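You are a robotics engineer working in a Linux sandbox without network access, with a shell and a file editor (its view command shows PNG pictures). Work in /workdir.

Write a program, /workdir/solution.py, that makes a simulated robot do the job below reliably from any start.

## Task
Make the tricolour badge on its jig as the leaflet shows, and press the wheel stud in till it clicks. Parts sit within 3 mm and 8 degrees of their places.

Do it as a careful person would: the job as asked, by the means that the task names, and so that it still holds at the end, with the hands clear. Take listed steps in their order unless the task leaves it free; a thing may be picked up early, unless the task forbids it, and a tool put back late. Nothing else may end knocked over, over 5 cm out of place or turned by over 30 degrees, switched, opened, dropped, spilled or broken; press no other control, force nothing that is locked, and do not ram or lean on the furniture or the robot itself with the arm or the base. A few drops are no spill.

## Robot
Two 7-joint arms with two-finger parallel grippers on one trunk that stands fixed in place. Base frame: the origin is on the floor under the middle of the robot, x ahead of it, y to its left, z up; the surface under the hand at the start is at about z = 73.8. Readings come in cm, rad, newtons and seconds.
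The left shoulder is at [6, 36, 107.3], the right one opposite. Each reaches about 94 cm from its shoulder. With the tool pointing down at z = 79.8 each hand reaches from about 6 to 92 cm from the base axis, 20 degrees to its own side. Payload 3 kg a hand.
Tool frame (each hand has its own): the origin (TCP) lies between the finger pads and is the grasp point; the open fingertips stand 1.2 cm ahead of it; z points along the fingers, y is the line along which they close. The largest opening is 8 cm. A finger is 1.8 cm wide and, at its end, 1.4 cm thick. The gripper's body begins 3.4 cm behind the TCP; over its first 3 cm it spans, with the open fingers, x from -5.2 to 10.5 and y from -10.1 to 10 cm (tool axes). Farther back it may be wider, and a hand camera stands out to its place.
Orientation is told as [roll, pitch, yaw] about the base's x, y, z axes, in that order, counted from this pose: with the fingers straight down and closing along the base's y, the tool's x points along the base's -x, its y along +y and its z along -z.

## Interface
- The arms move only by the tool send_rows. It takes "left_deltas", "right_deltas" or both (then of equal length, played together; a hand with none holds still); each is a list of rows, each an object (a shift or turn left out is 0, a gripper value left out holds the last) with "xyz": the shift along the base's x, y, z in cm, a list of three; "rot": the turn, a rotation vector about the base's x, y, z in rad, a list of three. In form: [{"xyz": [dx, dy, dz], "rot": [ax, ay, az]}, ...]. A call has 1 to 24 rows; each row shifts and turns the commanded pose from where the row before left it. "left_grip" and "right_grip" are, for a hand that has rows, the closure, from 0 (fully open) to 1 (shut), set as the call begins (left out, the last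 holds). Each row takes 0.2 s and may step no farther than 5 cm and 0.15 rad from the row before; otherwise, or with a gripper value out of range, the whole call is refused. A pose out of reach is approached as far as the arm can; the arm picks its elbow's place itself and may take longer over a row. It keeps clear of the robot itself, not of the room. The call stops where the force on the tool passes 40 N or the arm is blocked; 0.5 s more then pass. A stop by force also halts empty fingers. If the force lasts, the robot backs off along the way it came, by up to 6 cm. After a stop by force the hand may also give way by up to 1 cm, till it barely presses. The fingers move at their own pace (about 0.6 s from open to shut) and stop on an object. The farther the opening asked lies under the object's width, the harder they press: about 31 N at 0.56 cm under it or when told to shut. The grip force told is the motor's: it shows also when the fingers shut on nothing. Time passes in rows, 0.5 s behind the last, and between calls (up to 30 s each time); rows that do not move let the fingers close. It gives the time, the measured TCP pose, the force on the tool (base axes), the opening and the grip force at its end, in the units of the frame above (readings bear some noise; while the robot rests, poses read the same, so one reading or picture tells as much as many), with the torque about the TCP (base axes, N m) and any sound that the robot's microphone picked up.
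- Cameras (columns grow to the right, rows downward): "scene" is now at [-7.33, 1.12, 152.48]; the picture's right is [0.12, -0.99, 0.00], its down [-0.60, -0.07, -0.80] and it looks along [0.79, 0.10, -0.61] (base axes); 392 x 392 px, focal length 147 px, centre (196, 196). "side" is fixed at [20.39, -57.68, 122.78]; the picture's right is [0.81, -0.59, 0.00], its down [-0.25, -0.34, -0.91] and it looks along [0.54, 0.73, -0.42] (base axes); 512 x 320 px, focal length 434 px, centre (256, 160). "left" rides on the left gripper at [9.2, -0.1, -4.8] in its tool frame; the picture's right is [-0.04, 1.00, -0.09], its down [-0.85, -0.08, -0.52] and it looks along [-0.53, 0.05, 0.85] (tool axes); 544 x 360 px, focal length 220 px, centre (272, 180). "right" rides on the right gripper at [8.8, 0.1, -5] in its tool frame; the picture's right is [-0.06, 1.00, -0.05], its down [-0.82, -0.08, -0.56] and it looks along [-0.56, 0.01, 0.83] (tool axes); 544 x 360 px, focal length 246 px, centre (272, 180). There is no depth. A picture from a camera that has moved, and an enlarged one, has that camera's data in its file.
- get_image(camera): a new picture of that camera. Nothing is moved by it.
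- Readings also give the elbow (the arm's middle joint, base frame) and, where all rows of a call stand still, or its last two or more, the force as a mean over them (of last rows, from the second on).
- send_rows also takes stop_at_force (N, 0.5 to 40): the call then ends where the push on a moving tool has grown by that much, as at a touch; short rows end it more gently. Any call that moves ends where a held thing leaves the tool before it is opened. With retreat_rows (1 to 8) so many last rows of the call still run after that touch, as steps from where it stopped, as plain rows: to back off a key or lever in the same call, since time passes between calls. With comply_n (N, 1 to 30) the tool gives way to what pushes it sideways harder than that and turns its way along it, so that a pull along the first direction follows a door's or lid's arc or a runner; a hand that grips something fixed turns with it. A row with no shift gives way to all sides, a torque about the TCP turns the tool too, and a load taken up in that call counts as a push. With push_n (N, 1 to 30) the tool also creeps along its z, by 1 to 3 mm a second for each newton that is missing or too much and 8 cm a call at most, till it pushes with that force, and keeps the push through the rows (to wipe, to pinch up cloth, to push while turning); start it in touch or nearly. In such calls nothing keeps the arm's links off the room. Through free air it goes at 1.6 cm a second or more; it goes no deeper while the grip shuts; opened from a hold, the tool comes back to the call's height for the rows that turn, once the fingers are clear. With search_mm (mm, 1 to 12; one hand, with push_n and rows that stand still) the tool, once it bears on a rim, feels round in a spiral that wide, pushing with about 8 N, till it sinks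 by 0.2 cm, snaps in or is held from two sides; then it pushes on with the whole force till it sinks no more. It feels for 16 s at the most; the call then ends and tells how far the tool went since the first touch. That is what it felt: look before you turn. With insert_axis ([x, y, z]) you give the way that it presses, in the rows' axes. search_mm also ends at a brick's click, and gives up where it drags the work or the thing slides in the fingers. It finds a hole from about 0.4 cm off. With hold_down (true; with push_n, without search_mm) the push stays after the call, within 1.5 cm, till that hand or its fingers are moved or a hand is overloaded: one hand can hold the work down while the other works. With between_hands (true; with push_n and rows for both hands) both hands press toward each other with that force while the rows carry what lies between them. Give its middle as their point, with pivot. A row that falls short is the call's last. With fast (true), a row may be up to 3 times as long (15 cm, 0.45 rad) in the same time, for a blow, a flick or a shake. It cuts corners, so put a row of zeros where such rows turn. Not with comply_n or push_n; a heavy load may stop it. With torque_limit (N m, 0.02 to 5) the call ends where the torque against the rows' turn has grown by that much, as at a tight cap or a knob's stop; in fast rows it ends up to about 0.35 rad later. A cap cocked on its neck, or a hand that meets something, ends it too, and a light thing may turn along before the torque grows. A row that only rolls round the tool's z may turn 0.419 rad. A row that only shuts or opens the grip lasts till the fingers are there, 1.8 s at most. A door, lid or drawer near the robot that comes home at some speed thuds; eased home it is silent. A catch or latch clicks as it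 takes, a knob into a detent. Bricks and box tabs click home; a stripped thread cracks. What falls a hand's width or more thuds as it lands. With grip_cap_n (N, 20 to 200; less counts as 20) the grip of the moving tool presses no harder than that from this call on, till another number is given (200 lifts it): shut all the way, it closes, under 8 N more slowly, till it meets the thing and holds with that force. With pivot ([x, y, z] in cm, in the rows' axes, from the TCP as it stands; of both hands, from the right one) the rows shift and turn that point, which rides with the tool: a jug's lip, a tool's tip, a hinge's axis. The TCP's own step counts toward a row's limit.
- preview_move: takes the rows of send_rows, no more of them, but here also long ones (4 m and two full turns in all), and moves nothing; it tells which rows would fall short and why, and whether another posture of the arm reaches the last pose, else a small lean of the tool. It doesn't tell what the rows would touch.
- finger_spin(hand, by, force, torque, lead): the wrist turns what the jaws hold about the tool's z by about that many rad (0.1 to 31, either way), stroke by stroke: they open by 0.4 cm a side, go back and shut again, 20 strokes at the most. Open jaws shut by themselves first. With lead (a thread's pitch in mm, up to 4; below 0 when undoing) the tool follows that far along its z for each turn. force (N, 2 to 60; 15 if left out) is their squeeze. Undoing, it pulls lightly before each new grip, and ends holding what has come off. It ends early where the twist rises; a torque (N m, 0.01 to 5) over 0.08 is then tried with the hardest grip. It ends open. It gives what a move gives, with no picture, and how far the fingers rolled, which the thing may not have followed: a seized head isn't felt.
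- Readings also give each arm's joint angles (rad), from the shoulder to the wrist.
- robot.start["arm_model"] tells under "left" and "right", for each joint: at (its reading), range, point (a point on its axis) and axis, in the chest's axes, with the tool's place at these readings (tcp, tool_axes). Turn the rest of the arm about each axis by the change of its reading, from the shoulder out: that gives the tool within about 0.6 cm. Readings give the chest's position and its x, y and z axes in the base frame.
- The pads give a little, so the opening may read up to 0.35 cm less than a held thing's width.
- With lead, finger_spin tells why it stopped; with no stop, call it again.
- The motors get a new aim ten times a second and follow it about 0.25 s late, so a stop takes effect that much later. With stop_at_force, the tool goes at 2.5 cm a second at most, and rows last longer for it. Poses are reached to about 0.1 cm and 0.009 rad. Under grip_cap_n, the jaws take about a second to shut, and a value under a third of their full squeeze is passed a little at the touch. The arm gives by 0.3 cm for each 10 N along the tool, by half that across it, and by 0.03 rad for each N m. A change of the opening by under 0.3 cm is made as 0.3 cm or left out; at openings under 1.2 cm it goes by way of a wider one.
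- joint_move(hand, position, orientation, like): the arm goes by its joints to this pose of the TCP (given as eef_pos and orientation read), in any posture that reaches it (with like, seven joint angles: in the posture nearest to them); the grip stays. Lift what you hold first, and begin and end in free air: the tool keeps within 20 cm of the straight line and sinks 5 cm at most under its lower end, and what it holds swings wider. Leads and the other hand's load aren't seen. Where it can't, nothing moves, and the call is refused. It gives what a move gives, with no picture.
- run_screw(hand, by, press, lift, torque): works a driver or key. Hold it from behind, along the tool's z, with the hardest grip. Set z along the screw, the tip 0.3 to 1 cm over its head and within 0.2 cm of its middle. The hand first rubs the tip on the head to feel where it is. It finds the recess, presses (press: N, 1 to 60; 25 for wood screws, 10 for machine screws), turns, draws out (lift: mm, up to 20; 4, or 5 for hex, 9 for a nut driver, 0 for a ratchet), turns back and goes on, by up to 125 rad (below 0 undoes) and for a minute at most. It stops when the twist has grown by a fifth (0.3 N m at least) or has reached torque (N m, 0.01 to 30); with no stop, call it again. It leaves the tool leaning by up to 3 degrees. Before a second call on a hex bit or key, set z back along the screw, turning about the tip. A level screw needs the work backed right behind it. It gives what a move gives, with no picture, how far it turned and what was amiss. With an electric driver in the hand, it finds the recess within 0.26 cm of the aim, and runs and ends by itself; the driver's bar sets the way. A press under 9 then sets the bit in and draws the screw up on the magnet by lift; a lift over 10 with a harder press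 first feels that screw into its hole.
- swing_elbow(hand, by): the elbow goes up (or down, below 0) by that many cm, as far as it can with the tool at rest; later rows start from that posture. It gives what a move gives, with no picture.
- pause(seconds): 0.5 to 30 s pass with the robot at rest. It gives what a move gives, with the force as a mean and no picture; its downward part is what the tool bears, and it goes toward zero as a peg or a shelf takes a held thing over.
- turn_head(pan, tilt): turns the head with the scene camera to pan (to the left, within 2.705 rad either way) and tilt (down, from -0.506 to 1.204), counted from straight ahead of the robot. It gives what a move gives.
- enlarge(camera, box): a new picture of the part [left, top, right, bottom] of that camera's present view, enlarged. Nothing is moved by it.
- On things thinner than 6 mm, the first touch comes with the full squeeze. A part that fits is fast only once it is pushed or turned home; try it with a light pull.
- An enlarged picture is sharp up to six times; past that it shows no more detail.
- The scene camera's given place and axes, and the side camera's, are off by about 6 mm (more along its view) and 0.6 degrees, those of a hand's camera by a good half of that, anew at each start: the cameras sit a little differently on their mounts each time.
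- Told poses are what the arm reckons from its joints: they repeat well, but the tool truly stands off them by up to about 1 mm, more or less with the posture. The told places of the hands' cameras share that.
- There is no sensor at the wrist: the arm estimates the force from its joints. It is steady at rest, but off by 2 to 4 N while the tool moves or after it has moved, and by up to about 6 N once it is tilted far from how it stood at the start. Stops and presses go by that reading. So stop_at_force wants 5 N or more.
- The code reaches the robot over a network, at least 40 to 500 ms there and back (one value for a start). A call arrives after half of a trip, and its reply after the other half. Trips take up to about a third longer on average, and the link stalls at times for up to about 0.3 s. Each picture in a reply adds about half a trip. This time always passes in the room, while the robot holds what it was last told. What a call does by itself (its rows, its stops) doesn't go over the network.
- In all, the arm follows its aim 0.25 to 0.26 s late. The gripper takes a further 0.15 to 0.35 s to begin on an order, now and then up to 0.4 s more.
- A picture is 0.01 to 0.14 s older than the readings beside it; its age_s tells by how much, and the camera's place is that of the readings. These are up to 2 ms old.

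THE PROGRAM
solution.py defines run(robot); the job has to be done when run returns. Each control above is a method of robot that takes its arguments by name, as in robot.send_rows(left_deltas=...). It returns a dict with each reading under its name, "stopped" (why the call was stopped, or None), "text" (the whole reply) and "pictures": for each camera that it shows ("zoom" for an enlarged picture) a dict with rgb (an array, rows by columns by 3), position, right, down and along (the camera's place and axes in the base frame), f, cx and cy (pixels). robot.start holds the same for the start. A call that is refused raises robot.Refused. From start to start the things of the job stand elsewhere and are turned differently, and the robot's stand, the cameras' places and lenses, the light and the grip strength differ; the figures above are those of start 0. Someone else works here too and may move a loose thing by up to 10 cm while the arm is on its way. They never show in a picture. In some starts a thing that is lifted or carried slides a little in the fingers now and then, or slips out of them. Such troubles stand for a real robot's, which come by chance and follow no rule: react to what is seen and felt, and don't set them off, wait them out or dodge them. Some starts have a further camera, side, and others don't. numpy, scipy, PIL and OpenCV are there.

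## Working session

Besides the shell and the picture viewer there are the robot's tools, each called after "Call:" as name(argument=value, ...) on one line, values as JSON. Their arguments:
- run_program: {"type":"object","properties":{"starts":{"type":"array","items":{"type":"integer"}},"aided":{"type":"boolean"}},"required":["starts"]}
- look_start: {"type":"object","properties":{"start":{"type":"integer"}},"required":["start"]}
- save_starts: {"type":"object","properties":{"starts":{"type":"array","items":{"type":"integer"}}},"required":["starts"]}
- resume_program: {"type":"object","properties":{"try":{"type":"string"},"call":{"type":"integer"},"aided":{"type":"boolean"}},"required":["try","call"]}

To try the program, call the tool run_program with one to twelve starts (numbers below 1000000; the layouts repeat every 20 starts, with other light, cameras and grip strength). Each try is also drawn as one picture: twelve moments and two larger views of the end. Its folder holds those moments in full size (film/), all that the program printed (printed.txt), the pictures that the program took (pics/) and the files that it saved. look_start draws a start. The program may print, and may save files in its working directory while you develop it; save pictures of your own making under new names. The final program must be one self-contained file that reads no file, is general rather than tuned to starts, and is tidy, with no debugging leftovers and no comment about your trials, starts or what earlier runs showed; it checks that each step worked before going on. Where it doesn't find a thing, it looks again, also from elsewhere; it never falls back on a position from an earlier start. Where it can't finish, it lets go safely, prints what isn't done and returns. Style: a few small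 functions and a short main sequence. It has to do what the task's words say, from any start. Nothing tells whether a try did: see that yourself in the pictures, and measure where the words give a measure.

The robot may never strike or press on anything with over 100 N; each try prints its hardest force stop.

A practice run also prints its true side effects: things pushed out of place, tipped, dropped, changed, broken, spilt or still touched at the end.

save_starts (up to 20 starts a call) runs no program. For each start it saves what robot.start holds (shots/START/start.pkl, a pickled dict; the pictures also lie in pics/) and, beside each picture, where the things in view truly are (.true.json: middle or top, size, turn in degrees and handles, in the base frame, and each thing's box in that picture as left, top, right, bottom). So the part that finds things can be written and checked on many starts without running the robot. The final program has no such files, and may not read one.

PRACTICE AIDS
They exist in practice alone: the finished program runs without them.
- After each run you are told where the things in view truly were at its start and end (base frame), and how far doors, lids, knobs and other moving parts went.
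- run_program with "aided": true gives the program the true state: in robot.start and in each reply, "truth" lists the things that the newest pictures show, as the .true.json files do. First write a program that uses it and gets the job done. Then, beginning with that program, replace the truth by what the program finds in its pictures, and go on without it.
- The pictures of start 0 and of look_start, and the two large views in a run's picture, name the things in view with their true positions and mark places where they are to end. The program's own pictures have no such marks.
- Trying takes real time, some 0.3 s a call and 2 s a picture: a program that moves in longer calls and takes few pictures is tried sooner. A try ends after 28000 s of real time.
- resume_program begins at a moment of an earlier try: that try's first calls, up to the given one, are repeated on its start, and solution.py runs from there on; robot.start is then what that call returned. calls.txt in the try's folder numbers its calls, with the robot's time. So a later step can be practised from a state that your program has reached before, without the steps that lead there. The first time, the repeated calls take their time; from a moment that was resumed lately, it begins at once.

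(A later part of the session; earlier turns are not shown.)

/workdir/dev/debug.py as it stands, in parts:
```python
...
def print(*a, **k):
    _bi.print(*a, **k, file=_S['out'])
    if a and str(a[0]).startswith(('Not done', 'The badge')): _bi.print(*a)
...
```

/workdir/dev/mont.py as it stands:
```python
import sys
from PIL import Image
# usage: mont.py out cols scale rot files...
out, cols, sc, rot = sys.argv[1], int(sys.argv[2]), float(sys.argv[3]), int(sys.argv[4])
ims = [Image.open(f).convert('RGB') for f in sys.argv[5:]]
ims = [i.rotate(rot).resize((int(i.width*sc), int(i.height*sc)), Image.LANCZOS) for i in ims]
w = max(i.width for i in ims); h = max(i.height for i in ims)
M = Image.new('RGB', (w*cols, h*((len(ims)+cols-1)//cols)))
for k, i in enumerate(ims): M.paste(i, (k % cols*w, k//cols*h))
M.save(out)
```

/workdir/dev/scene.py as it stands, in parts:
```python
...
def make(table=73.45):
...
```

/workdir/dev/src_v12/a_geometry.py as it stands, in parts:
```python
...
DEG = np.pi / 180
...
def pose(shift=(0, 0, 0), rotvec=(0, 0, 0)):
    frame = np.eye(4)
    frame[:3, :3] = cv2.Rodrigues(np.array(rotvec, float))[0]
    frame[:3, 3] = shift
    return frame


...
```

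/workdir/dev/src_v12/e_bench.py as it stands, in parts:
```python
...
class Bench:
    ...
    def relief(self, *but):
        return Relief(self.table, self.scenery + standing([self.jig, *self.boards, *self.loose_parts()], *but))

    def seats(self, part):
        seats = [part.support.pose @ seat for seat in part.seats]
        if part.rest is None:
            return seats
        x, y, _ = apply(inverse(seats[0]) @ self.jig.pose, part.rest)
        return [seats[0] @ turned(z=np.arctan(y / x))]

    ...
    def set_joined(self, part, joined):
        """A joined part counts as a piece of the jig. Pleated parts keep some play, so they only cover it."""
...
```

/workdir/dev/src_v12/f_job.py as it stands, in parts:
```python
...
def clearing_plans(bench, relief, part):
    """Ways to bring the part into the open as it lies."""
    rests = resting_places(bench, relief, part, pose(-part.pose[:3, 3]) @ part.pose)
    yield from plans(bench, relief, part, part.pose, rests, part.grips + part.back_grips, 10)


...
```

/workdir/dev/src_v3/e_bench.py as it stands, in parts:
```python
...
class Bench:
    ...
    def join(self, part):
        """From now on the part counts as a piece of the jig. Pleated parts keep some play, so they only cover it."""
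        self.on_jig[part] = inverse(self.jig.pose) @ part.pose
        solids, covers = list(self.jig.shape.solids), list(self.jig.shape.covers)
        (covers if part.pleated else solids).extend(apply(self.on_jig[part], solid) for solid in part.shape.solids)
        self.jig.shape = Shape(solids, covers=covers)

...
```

View /tmp/m150.jpg

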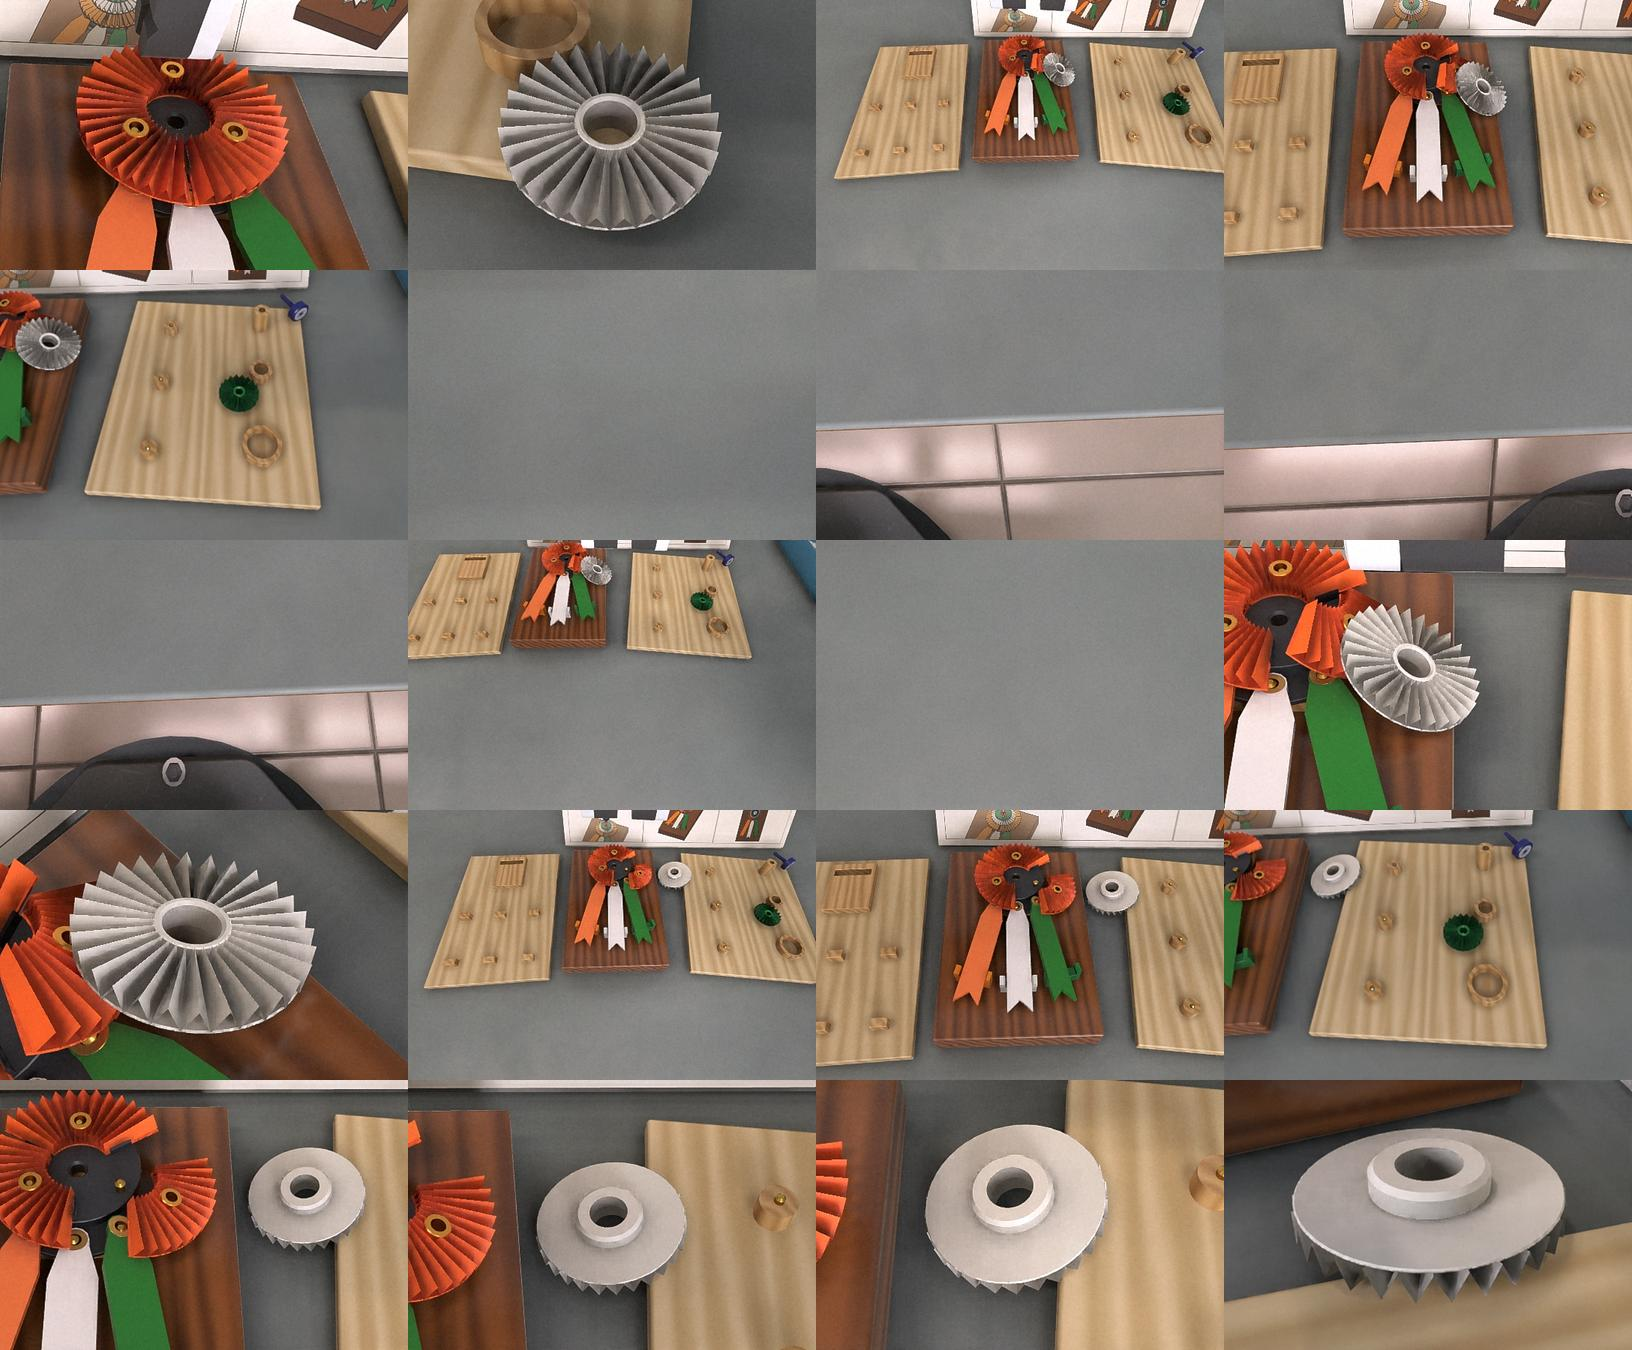

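```bash
cd /workdir/runs/045_start119 && python - <<'E'
import glob,re
calls=[l.split() for l in open('calls.txt')]
en=[c for c in calls if c[-1]=='enlarge']
pics=sorted(glob.glob('pics/*_zoom.png'),key=lambda f:int(re.findall(r'\d+',f)[0]))
print(len(en),len(pics))
print(' '.join(f"{c[0]}:{re.findall(r'[0-9]+',p)[0]}" for c,p in zip(en,pics) if 300<int(c[0])<520))
E
sed -n 350,440p calls.txt | awk '{printf "%s:%s:%s ", $1,$2,substr($4,1,4)}'; cat /workdir/dev/debug.py
```

```text
173 173
301:347 303:349 308:354 314:360 316:362 318:364 322:369 338:386 339:387 343:391 352:400 354:403 359:408 370:419 372:421 389:439 390:440 392:442 393:443 396:446 397:447 400:451 401:452 403:454 405:456 421:472 423:475 440:492 441:493 443:495 444:496 447:499 448:500 451:504 452:505 454:507 456:509 472:525 474:527 490:544 492:546 508:562 510:564
350:643.6:send 351:648.5:send 352:648.8:enla 353:651.4:send 354:651.6:enla 355:653.3:send 356:654.6:send 357:655.9:send 358:657.2:send 359:657.5:enla 360:658.6:send 361:659.9:send 362:661.2:send 363:662.5:send 364:663.8:send 365:665.0:send 366:666.1:send 367:667.4:send 368:669.7:send 369:674.3:send 370:674.5:enla 371:680.9:send 372:681.1:enla 373:689.2:send 374:691.1:send 375:692.4:send 376:693.7:send 377:695.0:send 378:696.4:send 379:697.7:send 380:699.0:send 381:700.3:send 382:701.7:send 383:703.0:send 384:704.3:send 385:705.7:send 386:707.0:send 387:709.3:send 388:712.0:send 389:712.3:enla 390:712.6:enla 391:716.4:send 392:716.6:enla 393:717.0:enla 394:720.2:send 395:723.7:send 396:723.9:enla 397:724.2:enla 398:728.0:send 399:731.1:send 400:731.3:enla 401:731.6:enla 402:734.2:send 403:734.4:enla 404:737.1:send 405:737.4:enla 406:744.6:send 407:746.1:send 408:747.6:send 409:748.9:send 410:750.3:send 411:751.6:send 412:752.9:send 413:754.2:send 414:755.5:send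 415:756.9:send 416:758.2:send 417:759.5:send 418:760.8:send 419:763.0:send 420:765.7:send 421:765.9:enla 422:769.1:send 423:769.3:enla 424:772.5:send 425:773.4:send 426:774.9:send 427:776.2:send 428:777.5:send 429:778.9:send 430:780.2:send 431:781.5:send 432:782.8:send 433:784.1:send 434:785.5:send 435:786.8:send 436:788.4:send 437:790.1:send 438:792.5:send 439:795.2:send 440:795.4:enla 

# ---- development hooks
import pickle as _pk, time as _tm, traceback as _tb, sys as _sys
np.set_printoptions(suppress=True, linewidth=200, precision=2)
_S = dict(n=0, log=[], t0=_tm.time(), scores=[], truth={})
import builtins as _bi
def print(*a, **k):
    _bi.print(*a, **k, file=_S['out'])
    if a and str(a[0]).startswith(('Not done', 'The badge')): _bi.print(*a)
def _p(T):
    return f"{T[:3,3]} tilt {np.arccos(np.clip(abs(T[2,2]),0,1))/DEG:.1f}{'' if T[2,2]>0 else 'v'} yaw {np.arctan2(T[1,0],T[0,0])/DEG:.1f}"
def _wrap(name, after=None, before=None, owner=None):
    f = getattr(owner, name) if owner else globals()[name]
    def g(*a, **k):
        if before: before(*a, **k)
        r = f(*a, **k)
        if after: after(r, *a, **k)
        return r
    setattr(owner, name, g) if owner else globals().__setitem__(name, g)
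_wrap('good_fits', lambda r, *a, **k: _S['scores'].append(max(r, key=score_of)))
def _follow(r, shape, guess, view, *a, **k):
    _S['n'] += 1; fits = _S['scores']; T = max(fits, key=score_of)[0] if r is None else r; b = _S['bench']
    name = next((t.name for t in [b.jig, *b.boards, *b.parts] if t.shape is shape), '?')
    who = [f.name for f in _tb.extract_stack() if f.name not in ('g', '_follow', 'measure', '<genexpr>')][-2:]
    print(f"  #{_S['n']:03d} {'/'.join(who)} {name}: {np.array([f[1] for f in fits])} {'NONE ' if r is None else ''}{_p(T)} d {step_between(guess, T)[:3]}")
    try: cv2.imwrite(f"o{_S['n']:03d}.jpg", overlay(view, [(shape, T)], s=1.5, crop=False)[..., ::-1])
    except Exception as e: print('overlay', e)
    _S['log'].append(dict(n=_S['n'], name=name, who=who, guess=guess, T=T, cam=view.camera, call=_S.get('pic'), look=_S.get('look'), arm=_S.get('arm'), scores=[f[1] for f in fits], args=a[:1], tool=view.blockers[0][1], gap=_S.get('gap'),
                          extra=[(next((t.name for t in b.parts if t.shape is s), '?'), f) for s, f in view.blockers[1:]], on_jig=[('jig', None)] + [(p.name, inverse(b.jig.pose) @ p.pose) for p in b.joined]))
_wrap('follow', _follow, lambda *a, **k: _S['scores'].clear())
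def _send(r, arm, rows, **k):
    d = arm.reading; h = arm.name
    snd = [l for l in d['text'].split('\n') if any(w in l.lower() for w in ('sound', 'click', 'thud', 'heard'))]
    if r or k or snd: print(f"     [{_S['calls']}] t={d['time']} {h} {len(rows)} rows {k} -> {np.array(d[h+'_eef_pos'])} F {d[h+'_ft_force']} gap {arm.gap} {'STOP '+r[:110] if r else ''} {snd or ''}")
_wrap('send', _send, owner=Arm)
_wrap('look', lambda r, arm, *a, **k: _S.update(gap=arm.gap, pic=_S['calls'], look=_S.get('look', 0)+1, arm=arm.name), owner=Arm)
_wrap('feel', lambda r, arm, goal, *a, **k: print('     feel error', step_between(goal, arm.tool)*[1,1,1,57,57,57]), owner=Arm)
_wrap('calibrate', lambda r, arm, *a: print('calibrated', arm.name, round(_S['scores'][-1][1], 2), arm.correction[:3, 3]), owner=Arm)
_wrap('__init__', lambda r, b, *a: _S.update(bench=b), owner=Bench)
def _plan(r, bench, part, goals, *a):
    if r: print(f"PLAN [{_S['calls']}] {'OVERTURN ' * any(r.grip is g for g in part.back_grips)}{part.name} {r.arm.name} cost {r.cost:.2f} grip {r.grip.frame[:3,3]} w {r.grip.width} c {r.grip.cost:.2f} pick {r.arm.coordinates(part.pose @ r.grip.frame)} place {r.arm.coordinates(r.goal @ r.grip.frame)} real {_tm.time()-_S['t0']:.0f}")
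    else: print('PLAN none', part.name)
_wrap('first_reachable', _plan)
def _seat(r, bench, part):
    seat = min(bench.seats(part), key=lambda s: part.apart(s, part.pose))
    if distance(seat, part.pose) < 3: print(f"SEAT {part.name} {r} {apply(inverse(seat) @ part.pose, part.anchor) - part.anchor} {step_between(seat, part.pose)[3:]/DEG}")
_wrap('on_seat', _seat)
def _sight(r, bench, part, side):
    if side > 0:
        q = _S['sight']; print('TRI', part.name, np.linalg.solve(q[0] + r[0], q[1] + r[1]), (q[2] + r[2]) / 2 / DEG)
    _S['sight'] = r
_wrap('sighting', _sight)
def _chk(r, bench, arm, view, part):
    seat = bench.nearest_seat(part); print(f"     rel {apply(inverse(bench.jig.pose) @ part.pose - inverse(bench.jig.pose) @ seat, part.anchor)} {step_between(seat, part.pose)[3:]/DEG} {(part.host.pose - part.support.pose)[:3, 3] if part.host else ''}")
_wrap('check_jig', _chk)
_wrap('check_back', lambda r, b, v: print('     back', _p(inverse(b.jig.pose) @ b.back.pose)))
_wrap('has_its_hue', lambda r, *a: r or print('     wrong hue'))
_wrap('drag', before=lambda b, p: print('PLAN [%d] DRAG %s cost 0' % (_S['calls'], p.name)))
_wrap('set_table', before=lambda b, h: print('TABLE', round(b.table, 2), '->', round(h, 2)), owner=Bench)
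_wrap('touch', lambda r, arm, goal, *a, **k: print('     touch', arm.reading[arm.name+'_ft_force'], step_between(goal, arm.tool)[:3]), owner=Arm)
_wrap('press', lambda r, *a: print('PRESS', r))
_wrap('leaflet_in', lambda r, *a: print('leaflet', [_p(f) for s, f in r]))
class _Robot:
    def __init__(s, r): s._r = r; _S['calls'] = 0
    def __getattr__(s, n):
        f = getattr(s._r, n)
        if n in ('start', 'Refused'): return f
        def g(**k):
            _S['calls'] += 1; r = f(**k)
            if n == 'joint_move': print('     joint_move', r['time'], r[k['hand']+'_joint angles'], r['stopped'])
            if n == 'preview_move' and 'fall short' in r['text']: print('     preview', r['text'][:200])
            return r
        return g
_run = run
def run(robot):
    robot = _Robot(robot); _S['out'] = open('log.txt', 'w', buffering=1)
    try: _run(robot)
    except Exception: _tb.print_exc(file=_S['out']); raise
    finally: _pk.dump(_S['log'], open('log.pkl', 'wb'))
    b = _S['bench']; print('real', round(_tm.time()-_S['t0']), 'cpu', round(_tm.process_time()))
    if b.jig.pose is not None:
        h = b.relief().heights; cv2.imwrite('relief.png', np.clip((h - b.table)*45, 0, 255).astype('u1').T[::-1, ::-1])
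```

```bash
cd /workdir && cp solution.py dev/final_b_copy.py && cat > solution.py <<'E'
def run(robot):
    print(robot.start["text"][:900])
    for k in range(11):
        r = robot.send_rows(right_deltas=[{}, {"xyz": [0, 0, -0.1]}, {"xyz": [0, 0, -0.1]}])
        print(k, r["right_eef_pos"], r["right_ft_force"], r["stopped"], [l for l in r["text"].split("\n") if "heard" in l or "sound" in l])
        if r["right_ft_force"][2] > 33: break
    robot.send_rows(right_deltas=[{}, {"xyz": [0, 0, 2]}])
E
cd runs/045_start119/pics && python /workdir/dev/mont.py /tmp/m119.jpg 3 0.8 180 400_zoom.png 403_zoom.png 408_zoom.png 419_zoom.png 421_zoom.png 456_zoom.png
```

```text
(no output)
```

View /tmp/m119.jpg

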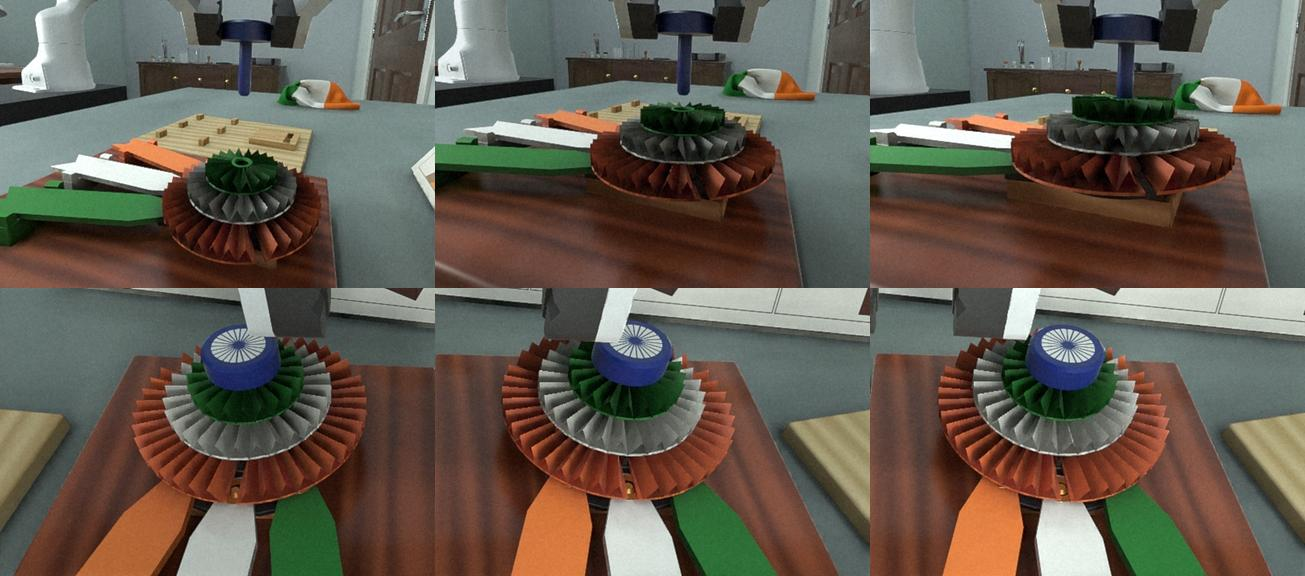

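Call:
resume_program(try="045_start119", call=375)

```text
start 119: the program ran to its end; ended at 707 s after 11 calls; force stops 0; side effects: badge stud is still touched; picture: runs/046_start119/film.png
truly, at the start (base frame, cm): badge back middle [76.2, 16.6, 75.2], turned -111.0 degrees; badge tail middle [65.1, 10.6, 75.5], turned -99.0 degrees; badge tail middle [64.1, 5.9, 75.5], turned 64.0 degrees; badge tail middle [64.9, 15.4, 75.5], turned -98.0 degrees; pleated fan middle [61.1, -25.2, 75.7], turned -80.0 degrees; pleated fan middle [67.8, -24.0, 75.7], turned -67.0 degrees; pleated fan middle [74.3, -22.6, 75.7], turned -25.0 degrees; large rosette middle [57.7, -32.0, 74.9], turned -151.0 degrees; small rosette middle [67.0, -35.3, 75.1], turned 35.0 degrees; wheel stud middle [77.1, -30.2, 75.7], turned 8.0 degrees; tail board middle [69.1, 10.2, 74.5], turned -97.0 degrees; badge jig middle [70.5, -7.8, 75.7], turned -93.0 degrees; rosette board middle [68.8, -28.7, 75.4], turned -80.0 degrees
truly, at the end (base frame, cm): badge back middle [75.0, -8.1, 77.4], turned -93.0 degrees; badge tail middle [68.4, -4.6, 77.5], turned -108.0 degrees; badge tail middle [67.6, -7.6, 77.5], turned -94.0 degrees; badge tail middle [68.0, -10.7, 77.5], turned -80.0 degrees; pleated fan middle [74.3, -10.1, 78.1], turned 147.0 degrees; pleated fan middle [78.0, -8.2, 78.1], turned -94.0 degrees; pleated fan middle [74.6, -6.0, 78.1], turned 27.0 degrees; large rosette middle [75.6, -8.1, 78.6], turned -147.0 degrees; small rosette middle [75.7, -8.1, 79.3], turned 32.0 degrees; wheel stud middle [75.7, -8.1, 79.0], turned -55.0 degrees; badge jig middle [70.5, -7.8, 75.7], turned -93.0 degrees; badge leaflet middle [96.1, -15.2, 86.9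], turned -100.0 degrees; tail board middle [69.1, 10.2, 74.5], turned -97.0 degrees; rosette board middle [69.0, -28.7, 75.4], turned -80.0 degrees
time: 692.4
left_eef_pos: [44.05, 39.61, 107.27]
left_orientation: [0.0, 0.003, 0.005]
left_ft_force: [0.8, -0.3, 0.2]
left_ft_torque: [0.27, 0.2, 0.13]
left_finger_gap: 2.5
left_grasp_force: 0.0
left_joint angles: [0.283, -0.541, -0.347, 2.567, -0.199, 1.101, 0.079]
left_elbow: [-2.49, 41.4, 138.39]
right_eef_pos: [75.83, -8.3, 81.99]
right_orientation: [-0.007, 0.004, 1.049]
right_ft_force: [-1.8, 1.1, 2.3]
right_ft_torque: [0.24, -0.22, 0.03]
right_finger_gap: 0.0
right_grasp_force: 26.4
right_joint angles: [0.03, 1.037, 0.524, 1.234, -0.543, 1.007, -0.424]
right_elbow: [36.69, -31.0, 117.19]
right joints allow a turn about the tool's z of: [2.967, -3.316]
chest position: [-0.0, 0.0, 107.3]
chest axes: [[1.0, 0.0, 0.0], [0.0, 1.0, 0.0], [0.0, 0.0, 1.0]]
head pan, tilt: [-0.234, 0.953]
heard: snap
0 [75.84, -8.3, 81.99] [-2.9, 1.1, 4.5] None []
1 [75.87, -8.28, 81.99] [-3.9, 0.6, 7.9] None []
2 [75.87, -8.28, 81.98] [-3.5, -0.3, 10.9] None []
3 [75.87, -8.28, 81.98] [-3.7, 0.8, 13.9] None []
4 [75.88, -8.28, 81.98] [-6.7, -1.7, 17.6] None []
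5 [75.88, -8.28, 81.98] [-7.0, -0.7, 20.7] None []
6 [75.88, -8.27, 81.96] [-8.7, -1.4, 24.2] None []
7 [75.89, -8.26, 81.95] [-10.3, -2.0, 27.6] None []
8 [75.9, -8.26, 81.95] [-12.0, -2.8, 31.1] None []
9 [75.91, -8.26, 81.95] [-13.7, -3.6, 34.5] None []
```

```bash
cd /workdir && cp dev/final_b_copy.py solution.py && grep -h -o "heard: [^']*" runs/*/log.txt | sort | uniq -c; echo; for f in runs/0[34]*/log.txt; do n=$(grep -c "heard: snap" $f); [ "$n" != 1 ] && echo "$f $n $(tail -2 $f | head -1 | cut -c1-60)"; done | head -30; cat runs/045_start120/printed.txt; cat src/a_geometry.py
```

```text
    101 heard: snap
      8 heard: thud

runs/034_start88/log.txt 0                 ~~~~~~~~~~~~~~~~~~~~~~~^^^^^^
runs/035_start88/log.txt 0                 ~~~~~~~~~~~~~~~~~~~~~~~^^^^^^
runs/036_start88/log.txt 0 Not done: the back isn't in its place.
runs/037_start88/log.txt 0     raise SystemError('end of drill')
runs/040_start100/log.txt 0      [419] t=932.6 left 1 rows {'grip_cap_n': 20, 'left_grip
runs/042_start80/log.txt 0 Not done: the fan isn't in its place.
runs/042_start83/log.txt 0 Not done: the large rosette isn't in its place.
green tail: stopped in row 12 (left hand): the held thing left the tool; the commanded pose is now the measured one
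green tail: it isn't where it was
green tail: it isn't where it was
green tail: it isn't where it was
green tail: it isn't where it was
green tail: it isn't where it was
green tail: it isn't where it was
The badge is made and its stud has clicked in.
"""Builds the tricolour badge on its jig: back, tails, fans, rosettes, wheel stud.

Every thing has a mesh, whose pose is fitted to the pictures of the hand cameras: first by its
colour, then by its edges. Lengths are in cm, angles in rad, poses are 4 x 4 matrices.
"""
import itertools
from collections import namedtuple
from contextlib import suppress
from copy import copy
from functools import lru_cache

import cv2
import numpy as np
from numpy.lib.stride_tricks import sliding_window_view
from scipy.linalg import eigvalsh
from scipy.ndimage import gaussian_filter
from scipy.spatial.transform import Rotation

# ---------------------------------------------------------------- poses

DEG = np.pi / 180
UP = np.array([0.0, 0.0, 1.0])
DOWN = np.diag([-1.0, 1.0, -1.0, 1.0])

# How far a fit may shift a pose along x, y, z and turn it about them.
FREE = (1, 1, 1, 0.3, 0.3, 0.3)
LEVEL = (1, 1, 1, 0.002, 0.002, 0.3)
NEARLY_LEVEL = (1, 1, 1, 0.005, 0.005, 0.3)
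SLIDING = (1, 1, 0.003, 0.002, 0.002, 0.1)
UNTURNED = (1, 1, 1, 0.003, 0.003, 0.003)


def pose(shift=(0, 0, 0), rotvec=(0, 0, 0)):
    frame = np.eye(4)
    frame[:3, :3] = cv2.Rodrigues(np.array(rotvec, float))[0]
    frame[:3, 3] = shift
    return frame


def shifted(x=0.0, y=0.0, z=0.0):
    return pose((x, y, z))


def turned(x=0.0, y=0.0, z=0.0):
    return pose(rotvec=(x, y, z))


def raised(frame, height):
    return shifted(z=height) @ frame


def distance(a, b):
    return np.linalg.norm(a[:3, 3] - b[:3, 3])


def inverse(frame):
    return np.linalg.inv(frame)


def apply(frame, points):
    return np.asarray(points) @ frame[:3, :3].T + frame[:3, 3]


def unit(vectors):
    return vectors / (np.linalg.norm(vectors, axis=-1, keepdims=True) + 1e-12)


def wrap(angle):
    return (angle + np.pi) % (2 * np.pi) - np.pi


def nudged(frame, step):
    """The pose shifted by step[:3] and turned about its own origin by step[3:], in base axes."""
    result = pose(rotvec=step[3:]) @ frame
    result[:3, 3] = frame[:3, 3] + step[:3]
    return result


def step_between(start, goal):
    turn = Rotation.from_matrix(goal[:3, :3] @ start[:3, :3].T).as_rotvec()
    return np.r_[goal[:3, 3] - start[:3, 3], turn]


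# ---------------------------------------------------------------- meshes
# A solid is an array of closed loops (loop, corner, xyz); neighbouring loops are joined by faces.


def lathe(profile, sides=32):
    """Revolves (radius, height) pairs about z."""
    a = np.arange(sides) * 2 * np.pi / sides
    return np.array([np.c_[r * np.cos(a), r * np.sin(a), np.full(sides, z)] for r, z in profile])


def capped(*loops):
    loops = np.array(loops, float)
    first, last = (np.broadcast_to(loop.mean(0), loop.shape) for loop in loops[[0, -1]])
    return np.array([first, *loops, last])


def level(outline, z):
    return np.c_[outline, np.full(len(outline), z)]


def prism(outline, bottom, top):
    return capped(level(outline, bottom), level(outline, top))


def mirrored(half):
    return list(half) + [(x, -y) for x, y in half[::-1] if y]


def rectangle(x0, x1, y0, y1):
    return [(x0, y0), (x1, y0), (x1, y1), (x0, y1)]


def box(x0, x1, y0, y1, bottom, top):
    return prism(rectangle(x0, x1, y0, y1), bottom, top)


def slab(x0, x1, y0, y1, bottom, top, radius):
    """A box with rounded edges."""
    x, z = (radius - arc(radius, np.arange(4) * 30 * DEG)).T
    rings = [*zip(z, bottom + x), *zip(x, top - z)]
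    return capped(*(level(rectangle(x0 + d, x1 - d, y0 + d, y1 - d), height) for d, height in rings))


def arc(radius, angles):
    return np.c_[radius * np.cos(angles), radius * np.sin(angles)]


class Shape:
    """A rigid thing made of solids, with points sampled along their edges, and of covers, which only hide."""

    def __init__(self, solids, spacing=0.15, covers=()):
        self.solids, self.covers = list(solids), list(covers)
        self.vertices, quads, edges = connect(self.solids + self.covers)
        self.middle = (self.vertices.min(0) + self.vertices.max(0)) / 2
        self.radius = np.linalg.norm(self.vertices - self.middle, axis=1).max()
        corners = self.vertices[quads]
        normals = np.cross(corners[:, 2] - corners[:, 0], corners[:, 3] - corners[:, 1])
        real, normals = np.linalg.norm(normals, axis=1) > 1e-7, unit(normals)
        self.triangles = np.concatenate([corners[real][:, :3], corners[real][:, [0, 2, 3]]])

        edges = edges[edges[:, 0] < sum(solid.size for solid in self.solids) / 3]
        edges = edges[np.sort(np.unique(self.vertices[edges[:, :2]].mean(1).round(4), axis=0, return_index=True)[1])]
        length = np.linalg.norm(self.vertices[edges[:, 1]] - self.vertices[edges[:, 0]], axis=1)
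        cosine = normals[edges[:, 2:]].prod(1).sum(1)
        bent = real[edges[:, 2:]].all(1) & (cosine < 0.9995) & (length > 0.03)
        counts = np.ceil(length / spacing).astype(int) * bent
        share = np.concatenate([(np.arange(n) + 0.5) / n for n in counts if n])[:, None]
        start, end = self.vertices[edges[:, :2].repeat(counts, 0).T]
        faces = edges[:, 2:].repeat(counts, 0)
        self.points, self.tangents = start + share * (end - start), unit(end - start)
        self.sharp = cosine.repeat(counts) < 0.8
        widths = 2 * np.linalg.norm(np.cross(corners.mean(1)[faces] - start[:, None], self.tangents[:, None]), axis=2)
        self.faces = normals[faces] * widths[..., None]


def connect(solids):
    """The solids' vertices, their faces as four vertex numbers, and their edges as two vertex and two face numbers."""
    vertices, quads, edges = np.empty((0, 3)), np.empty((0, 4), int), []
    for solid in solids:
        v = len(vertices) + np.arange(solid.size // 3).reshape(solid.shape[:2])
        w, f = np.roll(v, -1, 1), v[:-1] - len(vertices) + len(quads)
        vertices = np.r_[vertices, solid.reshape(-1, 3)]
        quads = np.r_[quads, np.dstack([v[:-1], w[:-1], w[1:], v[1:]]).reshape(-1, 4)]
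        edges += [np.dstack([v[1:-1], w[1:-1], f[:-1], f[1:]]), np.dstack([v[:-1], v[1:], f, np.roll(f, 1, 1)])]
    return vertices, quads, np.concatenate([table.reshape(-1, 4) for table in edges])
```

```bash
cd /workdir/runs/045_start120 && cat > /workdir/dev/picmap.py <<'E'
import glob,re,sys
d,a,b=sys.argv[1],int(sys.argv[2]),int(sys.argv[3])
calls=[l.split() for l in open(d+'/calls.txt')]
en=[c for c in calls if c[-1]=='enlarge']
pics=sorted(glob.glob(d+'/pics/*_zoom.png'),key=lambda f:int(re.findall(r'(\d+)_zoom',f)[0]))
print(' '.join(f"{c[0]}:{re.findall(r'([0-9]+)_zoom',p)[0]}" for c,p in zip(en,pics) if a<int(c[0])<b))
E
python /workdir/dev/picmap.py . 60 260
```

```text
63:078 65:080 69:085 82:101 83:102 85:105 86:106 88:108 89:109 90:110 92:113 96:118 100:123 101:124 103:126 104:127 106:130 107:131 109:133 113:138 117:143 118:144 120:146 121:147 123:149 124:150 126:152 130:157 134:162 135:163 137:165 138:166 140:168 141:169 143:171 147:176 158:189 159:190 161:192 162:193 164:195 165:196 167:198 171:203 175:208 176:209 178:211 179:212 181:214 182:215 184:217 188:222 192:226 193:227 195:230 196:231 198:233 199:234 201:236 205:241 209:245 210:246 212:248 213:249 215:251 216:252 218:254 222:259 233:271 234:272 236:274 237:275 239:277 240:278 244:282 253:292 255:294
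```

```bash
cd /workdir/runs/045_start120/pics && python /workdir/dev/mont.py /tmp/m.jpg 4 0.6 180 102_zoom.png 110_zoom.png 113_zoom.png 118_zoom.png 138_zoom.png 157_zoom.png 176_zoom.png 190_zoom.png 198_zoom.png 203_zoom.png 222_zoom.png 259_zoom.png
```

```text
(no output)
```

View /tmp/m.jpg

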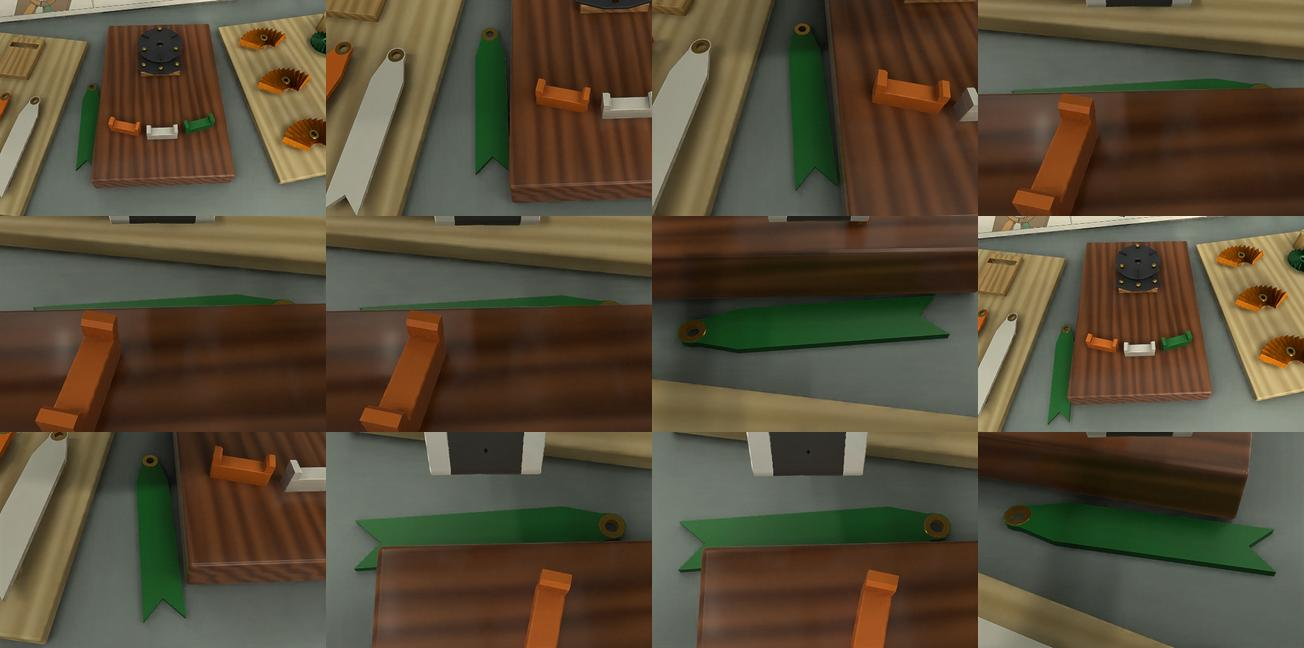

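```bash
cd /workdir && cat dev/scene.py dev/sub.py dev/brief.py dev/drop.py
```

```text
# offline bench for planning tests
import sys, pickle, glob, numpy as np
sys.path.insert(0, '/workdir')
src = ''.join(open(f).read() for f in sorted(glob.glob('/workdir/src/*.py')))
exec(src)
np.set_printoptions(suppress=True, linewidth=200, precision=2)
class R:
    start = pickle.load(open('/workdir/shots/0/start.pkl', 'rb'))
    def get_image(s, camera): return s.start
def make(table=73.45):
    b = Bench(R()); b.table = table
    b.jig.pose = pose((76.85, 9.8, table + 3.5))
    b.boards[1].pose = pose((70.97, 28.75, table), (0, 0, -9 * DEG))
    b.boards[0].pose = pose((73.6, -9.6, table), (0, 0, 9 * DEG))
    for p in b.parts[:3]:
        p.pose = b.seats(p)[0]; b.set_joined(p, True)
    return b
def sub(p, *pairs):
    s=open(p).read()
    for a,b in pairs:
        assert s.count(a)==1, (p, a, s.count(a))
        s=s.replace(a,b)
    open(p,'w').write(s)
def cut(p, a, b, new):
    s=open(p).read(); i=s.index(a); j=s.index(b, i) if b else len(s)
    open(p,'w').write(s[:i]+new+s[j:])
import sys, re, glob
# one line per step
for d in sorted(glob.glob(f'/workdir/runs/{sys.argv[1]}*')):
    print('==', d.split('/')[-1]); out = []; line = ''; js = hs = ''
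    for l in open((glob.glob(d+'/log.txt') or [d+'/printed.txt'])[0]):
        l = re.sub(' +', ' ', l.strip()).replace('[ ', '[')
        m = re.match(r'#(\d+) (\S+) ([a-z ?]+): \[([^]]*)\] (NONE)?', l)
        if l.startswith('PLAN'):
            out.append(line); p = re.match(r'PLAN (\[\d+\] .*?) cost (\S+)', l); line = f'{p[1]} c{p[2]}' if p else l
        elif m:
            s = max(map(float, m[4].split())); last = m[2]
            if m[5]: line += f' #{int(m[1])}NONE({m[3]} {s})' if 'survey' not in m[2] or s > .33 else ''
            elif 'check_jig' in m[2]: js = f'{s}{hs}' if m[3] == 'jig' else f'h{s}'; hs = '' if m[3] == 'jig' else js
            else:
                who = m[2]
                if 'pick' in who or 'find' in who or s < .45: line += f' #{int(m[1])}:{s}'
        elif l.startswith('rel'):
            v = [float(x) for x in re.findall(r'-?\d+\.\d*', l)]
            if 'sighting' not in who and (v[2] < .75 or 'stud' in line and v[2] < 3 or 'on_seat' in who): line += f" {'S' if 'on_seat' in who else 'i'}({v[0]:.2f},{v[1]:.2f},{v[2]:.2f}|{(v[3]**2+v[4]**2)**.5:.0f},{v[5]:.0f}|j{js})".replace('0.', '.')
        elif l.startswith('TRI'):
            v = [float(x) for x in re.findall(r'-?\d+\.\d*', l)]
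            line += f" S({(v[0]**2+v[1]**2)**.5:.2f},{v[2]:.2f}|{(v[3]**2+v[4]**2)**.5:.0f},{v[5]:.0f}|j{js})".replace('0.', '.')
        elif l.startswith('SEAT'): line += ' OK' if 'True' in l else ' NOTSEATED'
        elif l.startswith('feel error'): pass
        elif 'STOP' in l or 'sound' in l or 'click' in l or 'thud' in l or 'heard' in l:
            if l[0] == '[': line += ' ' + l.split()[0] + (re.search(r'F [^]]*]', l)[0] if 'heard' in l else '') + ('stop' if 'as was asked' in l else re.sub(r'.*hand\): ', '', l)[:50] if 'STOP' in l else '') + (l[l.rfind("['"):] if "']" in l else '')
            else: out.append(line); line = l
        elif re.match(r'(back|fan|\w+ (tail|rosette|stud)): ', l): line += ' !! ' + l.split(': ')[-1][:40]
        elif l.startswith(('Not done', 'The badge', 'real', 'Traceback', 'File')) or 'Error' in l: out.append(line); line = l
        elif l.startswith('PRESS'): line += ' ' + l
        elif l.startswith('joint_move'): line += ' jm'
        elif l.startswith('preview'): line += ' pv'
        elif l.startswith('calibrated'): line += ' cal' + l.split()[2]
    out.append(line)
    if len(sys.argv) > 2: out = [o for o in out if re.search(sys.argv[2] if sys.argv[2] != '-' else r'NONE|NOTSEAT|!!|i\(.*i\(|real|Error|stop|j\.3|PRESS F', o)]
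    seen = {}
    for o in out:
        k = re.sub(r'[-\d.]+', '', o); seen[k] = seen.get(k, 0) + 1
        if seen[k] == 1 or '!!' not in o and 'none' not in o: print(o[:330])
    rep = [n for k, n in seen.items() if n > 1 and '!!' in k]
    if rep: print('repeats', rep)


# ---- recovery drill: the hand lets each part fall once on its way
_travel = travel; _dropped = set()
def travel(bench, arm, goal):
    part = arm.load
    rng = _S.setdefault('rng', np.random.default_rng(int(bench.table * 1e6) % 99991))
    if not part or part in _dropped: return _travel(bench, arm, goal)
    _dropped.add(part); move = arm.move
    def partial(*goals, shift):
        rows = arm.rows(goals, shift, 0.14)[:24]; k = rng.integers(1, max(len(rows) - 1, 2))
        arm.send(rows[:k]); arm.send(rows[k:k + 2], **{arm.name + '_grip': float(np.clip(1 - (arm.gap + 1) / 8, 0, 1))})
    arm.move = partial
    try: _travel(bench, arm, goal)
    finally: del arm.move
    raise Setback('DRILL')
```

```bash
cd /workdir && cat > /tmp/t.py <<'E'
exec(open('dev/scene.py').read())
import time
rng=np.random.default_rng(0)
for trial in range(4):
    b=make()
    for k,p in enumerate(b.parts):
        p.pose=b.seats(p)[k-4 if p.name=='fan' else 0]
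        if trial and p.name=='fan': p.pose=p.pose@pose(p.anchor,(0,0,rng.uniform(-2,2)*DEG))@pose(np.negative(p.anchor))
        b.set_joined(p,True)
    for p in b.parts[::-1][:9]:
        b.set_joined(p,False); t=time.time()
        if trial: p.pose=pose(rng.normal(0,.04,3))@p.pose
        r=b.relief(p); pl=list(clearing_plans(b,r,p))
        print(p.name, [(round(q.cost,1),q.arm.name[0]) for q in pl[:3]], pl and pl[0].goal[:3,3], round(time.time()-t,1))
        p.pose=pl[0].goal if pl else None
E
python /tmp/t.py
```

```text
wheel stud [(np.float64(0.6), 'l'), (np.float64(1.0), 'l'), (np.float64(2.0), 'l')] [51.69  0.   76.15] 0.5
small rosette [(np.float64(0.3), 'l'), (np.float64(0.3), 'l'), (np.float64(0.3), 'l')] [ 51.69 -16.    74.1 ] 0.2
large rosette [(np.float64(0.3), 'l'), (np.float64(0.3), 'l'), (np.float64(0.3), 'l')] [51.69 16.   74.1 ] 0.2
fan [] [] 0.4
fan [] [] 0.6
fan [] [] 0.5
orange tail [(np.float64(12.3), 'l'), (np.float64(12.5), 'r'), (np.float64(12.6), 'r')] [ 56.26 -17.14  73.73] 0.4
white tail [(np.float64(6.0), 'l'), (np.float64(6.1), 'r'), (np.float64(6.3), 'r')] [ 54.05 -11.92  73.73] 0.4
green tail [(np.float64(12.7), 'l'), (np.float64(12.9), 'r'), (np.float64(13.0), 'r')] [ 52.83 -20.57  73.73] 0.5
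wheel stud [(np.float64(0.6), 'l'), (np.float64(1.0), 'l'), (np.float64(2.0), 'l')] [51.69  0.   76.15] 0.5
small rosette [(np.float64(0.3), 'l'), (np.float64(0.3), 'l'), (np.float64(0.3), 'l')] [ 51.69 -16.    74.1 ] 0.2
large rosette [(np.float64(0.3), 'l'), (np.float64(0.3), 'l'), (np.float64(0.3), 'l')] [51.69 16.   74.1 ] 0.2
fan [] [] 0.3
fan [] [] 0.7
fan [] [] 0.6
orange tail [(np.float64(12.3), 'l'), (np.float64(12.5), 'r'), (np.float64(12.6), 'r')] [ 56.26 -17.14  73.73] 0.3
white tail [(np.float64(11.0), 'l'), (np.float64(11.1), 'r'), (np.float64(11.3), 'r')] [ 54.05 -11.92  73.73] 0.4
green tail [(np.float64(11.2), 'l'), (np.float64(11.4), 'r'), (np.float64(11.5), 'r')] [ 52.83 -20.57  73.73] 0.5
wheel stud [(np.float64(0.6), 'l'), (np.float64(1.0), 'l'), (np.float64(2.0), 'l')] [51.69  0.   76.15] 0.5
small rosette [(np.float64(0.3), 'l'), (np.float64(0.3), 'l'), (np.float64(0.3), 'l')] [ 51.69 -16.    74.1 ] 0.2
large rosette [(np.float64(0.3), 'l'), (np.float64(0.3), 'l'), (np.float64(0.3), 'l')] [51.69 16.   74.1 ] 0.2
fan [] [] 0.3
fan [] [] 0.6
fan [] [] 0.6
orange tail [(np.float64(12.3), 'l'), (np.float64(12.5), 'r'), (np.float64(12.6), 'r')] [ 56.26 -17.14  73.73] 0.3
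white tail [(np.float64(6.0), 'l'), (np.float64(6.1), 'r'), (np.float64(6.3), 'r')] [ 54.05 -11.92  73.73] 0.4
green tail [(np.float64(12.7), 'l'), (np.float64(12.9), 'r'), (np.float64(13.0), 'r')] [ 52.83 -20.57  73.73] 0.5
wheel stud [(np.float64(0.6), 'l'), (np.float64(1.0), 'l'), (np.float64(2.0), 'l')] [51.69  0.   76.15] 0.5
small rosette [(np.float64(0.3), 'l'), (np.float64(0.3), 'l'), (np.float64(0.3), 'l')] [ 51.69 -16.    74.1 ] 0.2
large rosette [(np.float64(0.3), 'l'), (np.float64(0.3), 'l'), (np.float64(0.3), 'l')] [51.69 16.   74.1 ] 0.2
fan [] [] 0.5
fan [] [] 0.7
fan [] [] 0.6
orange tail [(np.float64(12.3), 'l'), (np.float64(12.5), 'r'), (np.float64(12.6), 'r')] [ 56.26 -17.14  73.73] 0.4
white tail [(np.float64(6.0), 'l'), (np.float64(6.1), 'r'), (np.float64(6.3), 'r')] [ 54.05 -11.92  73.73] 0.4
green tail [(np.float64(12.7), 'l'), (np.float64(12.9), 'r'), (np.float64(13.0), 'r')] [ 52.83 -20.57  73.73] 0.5
```

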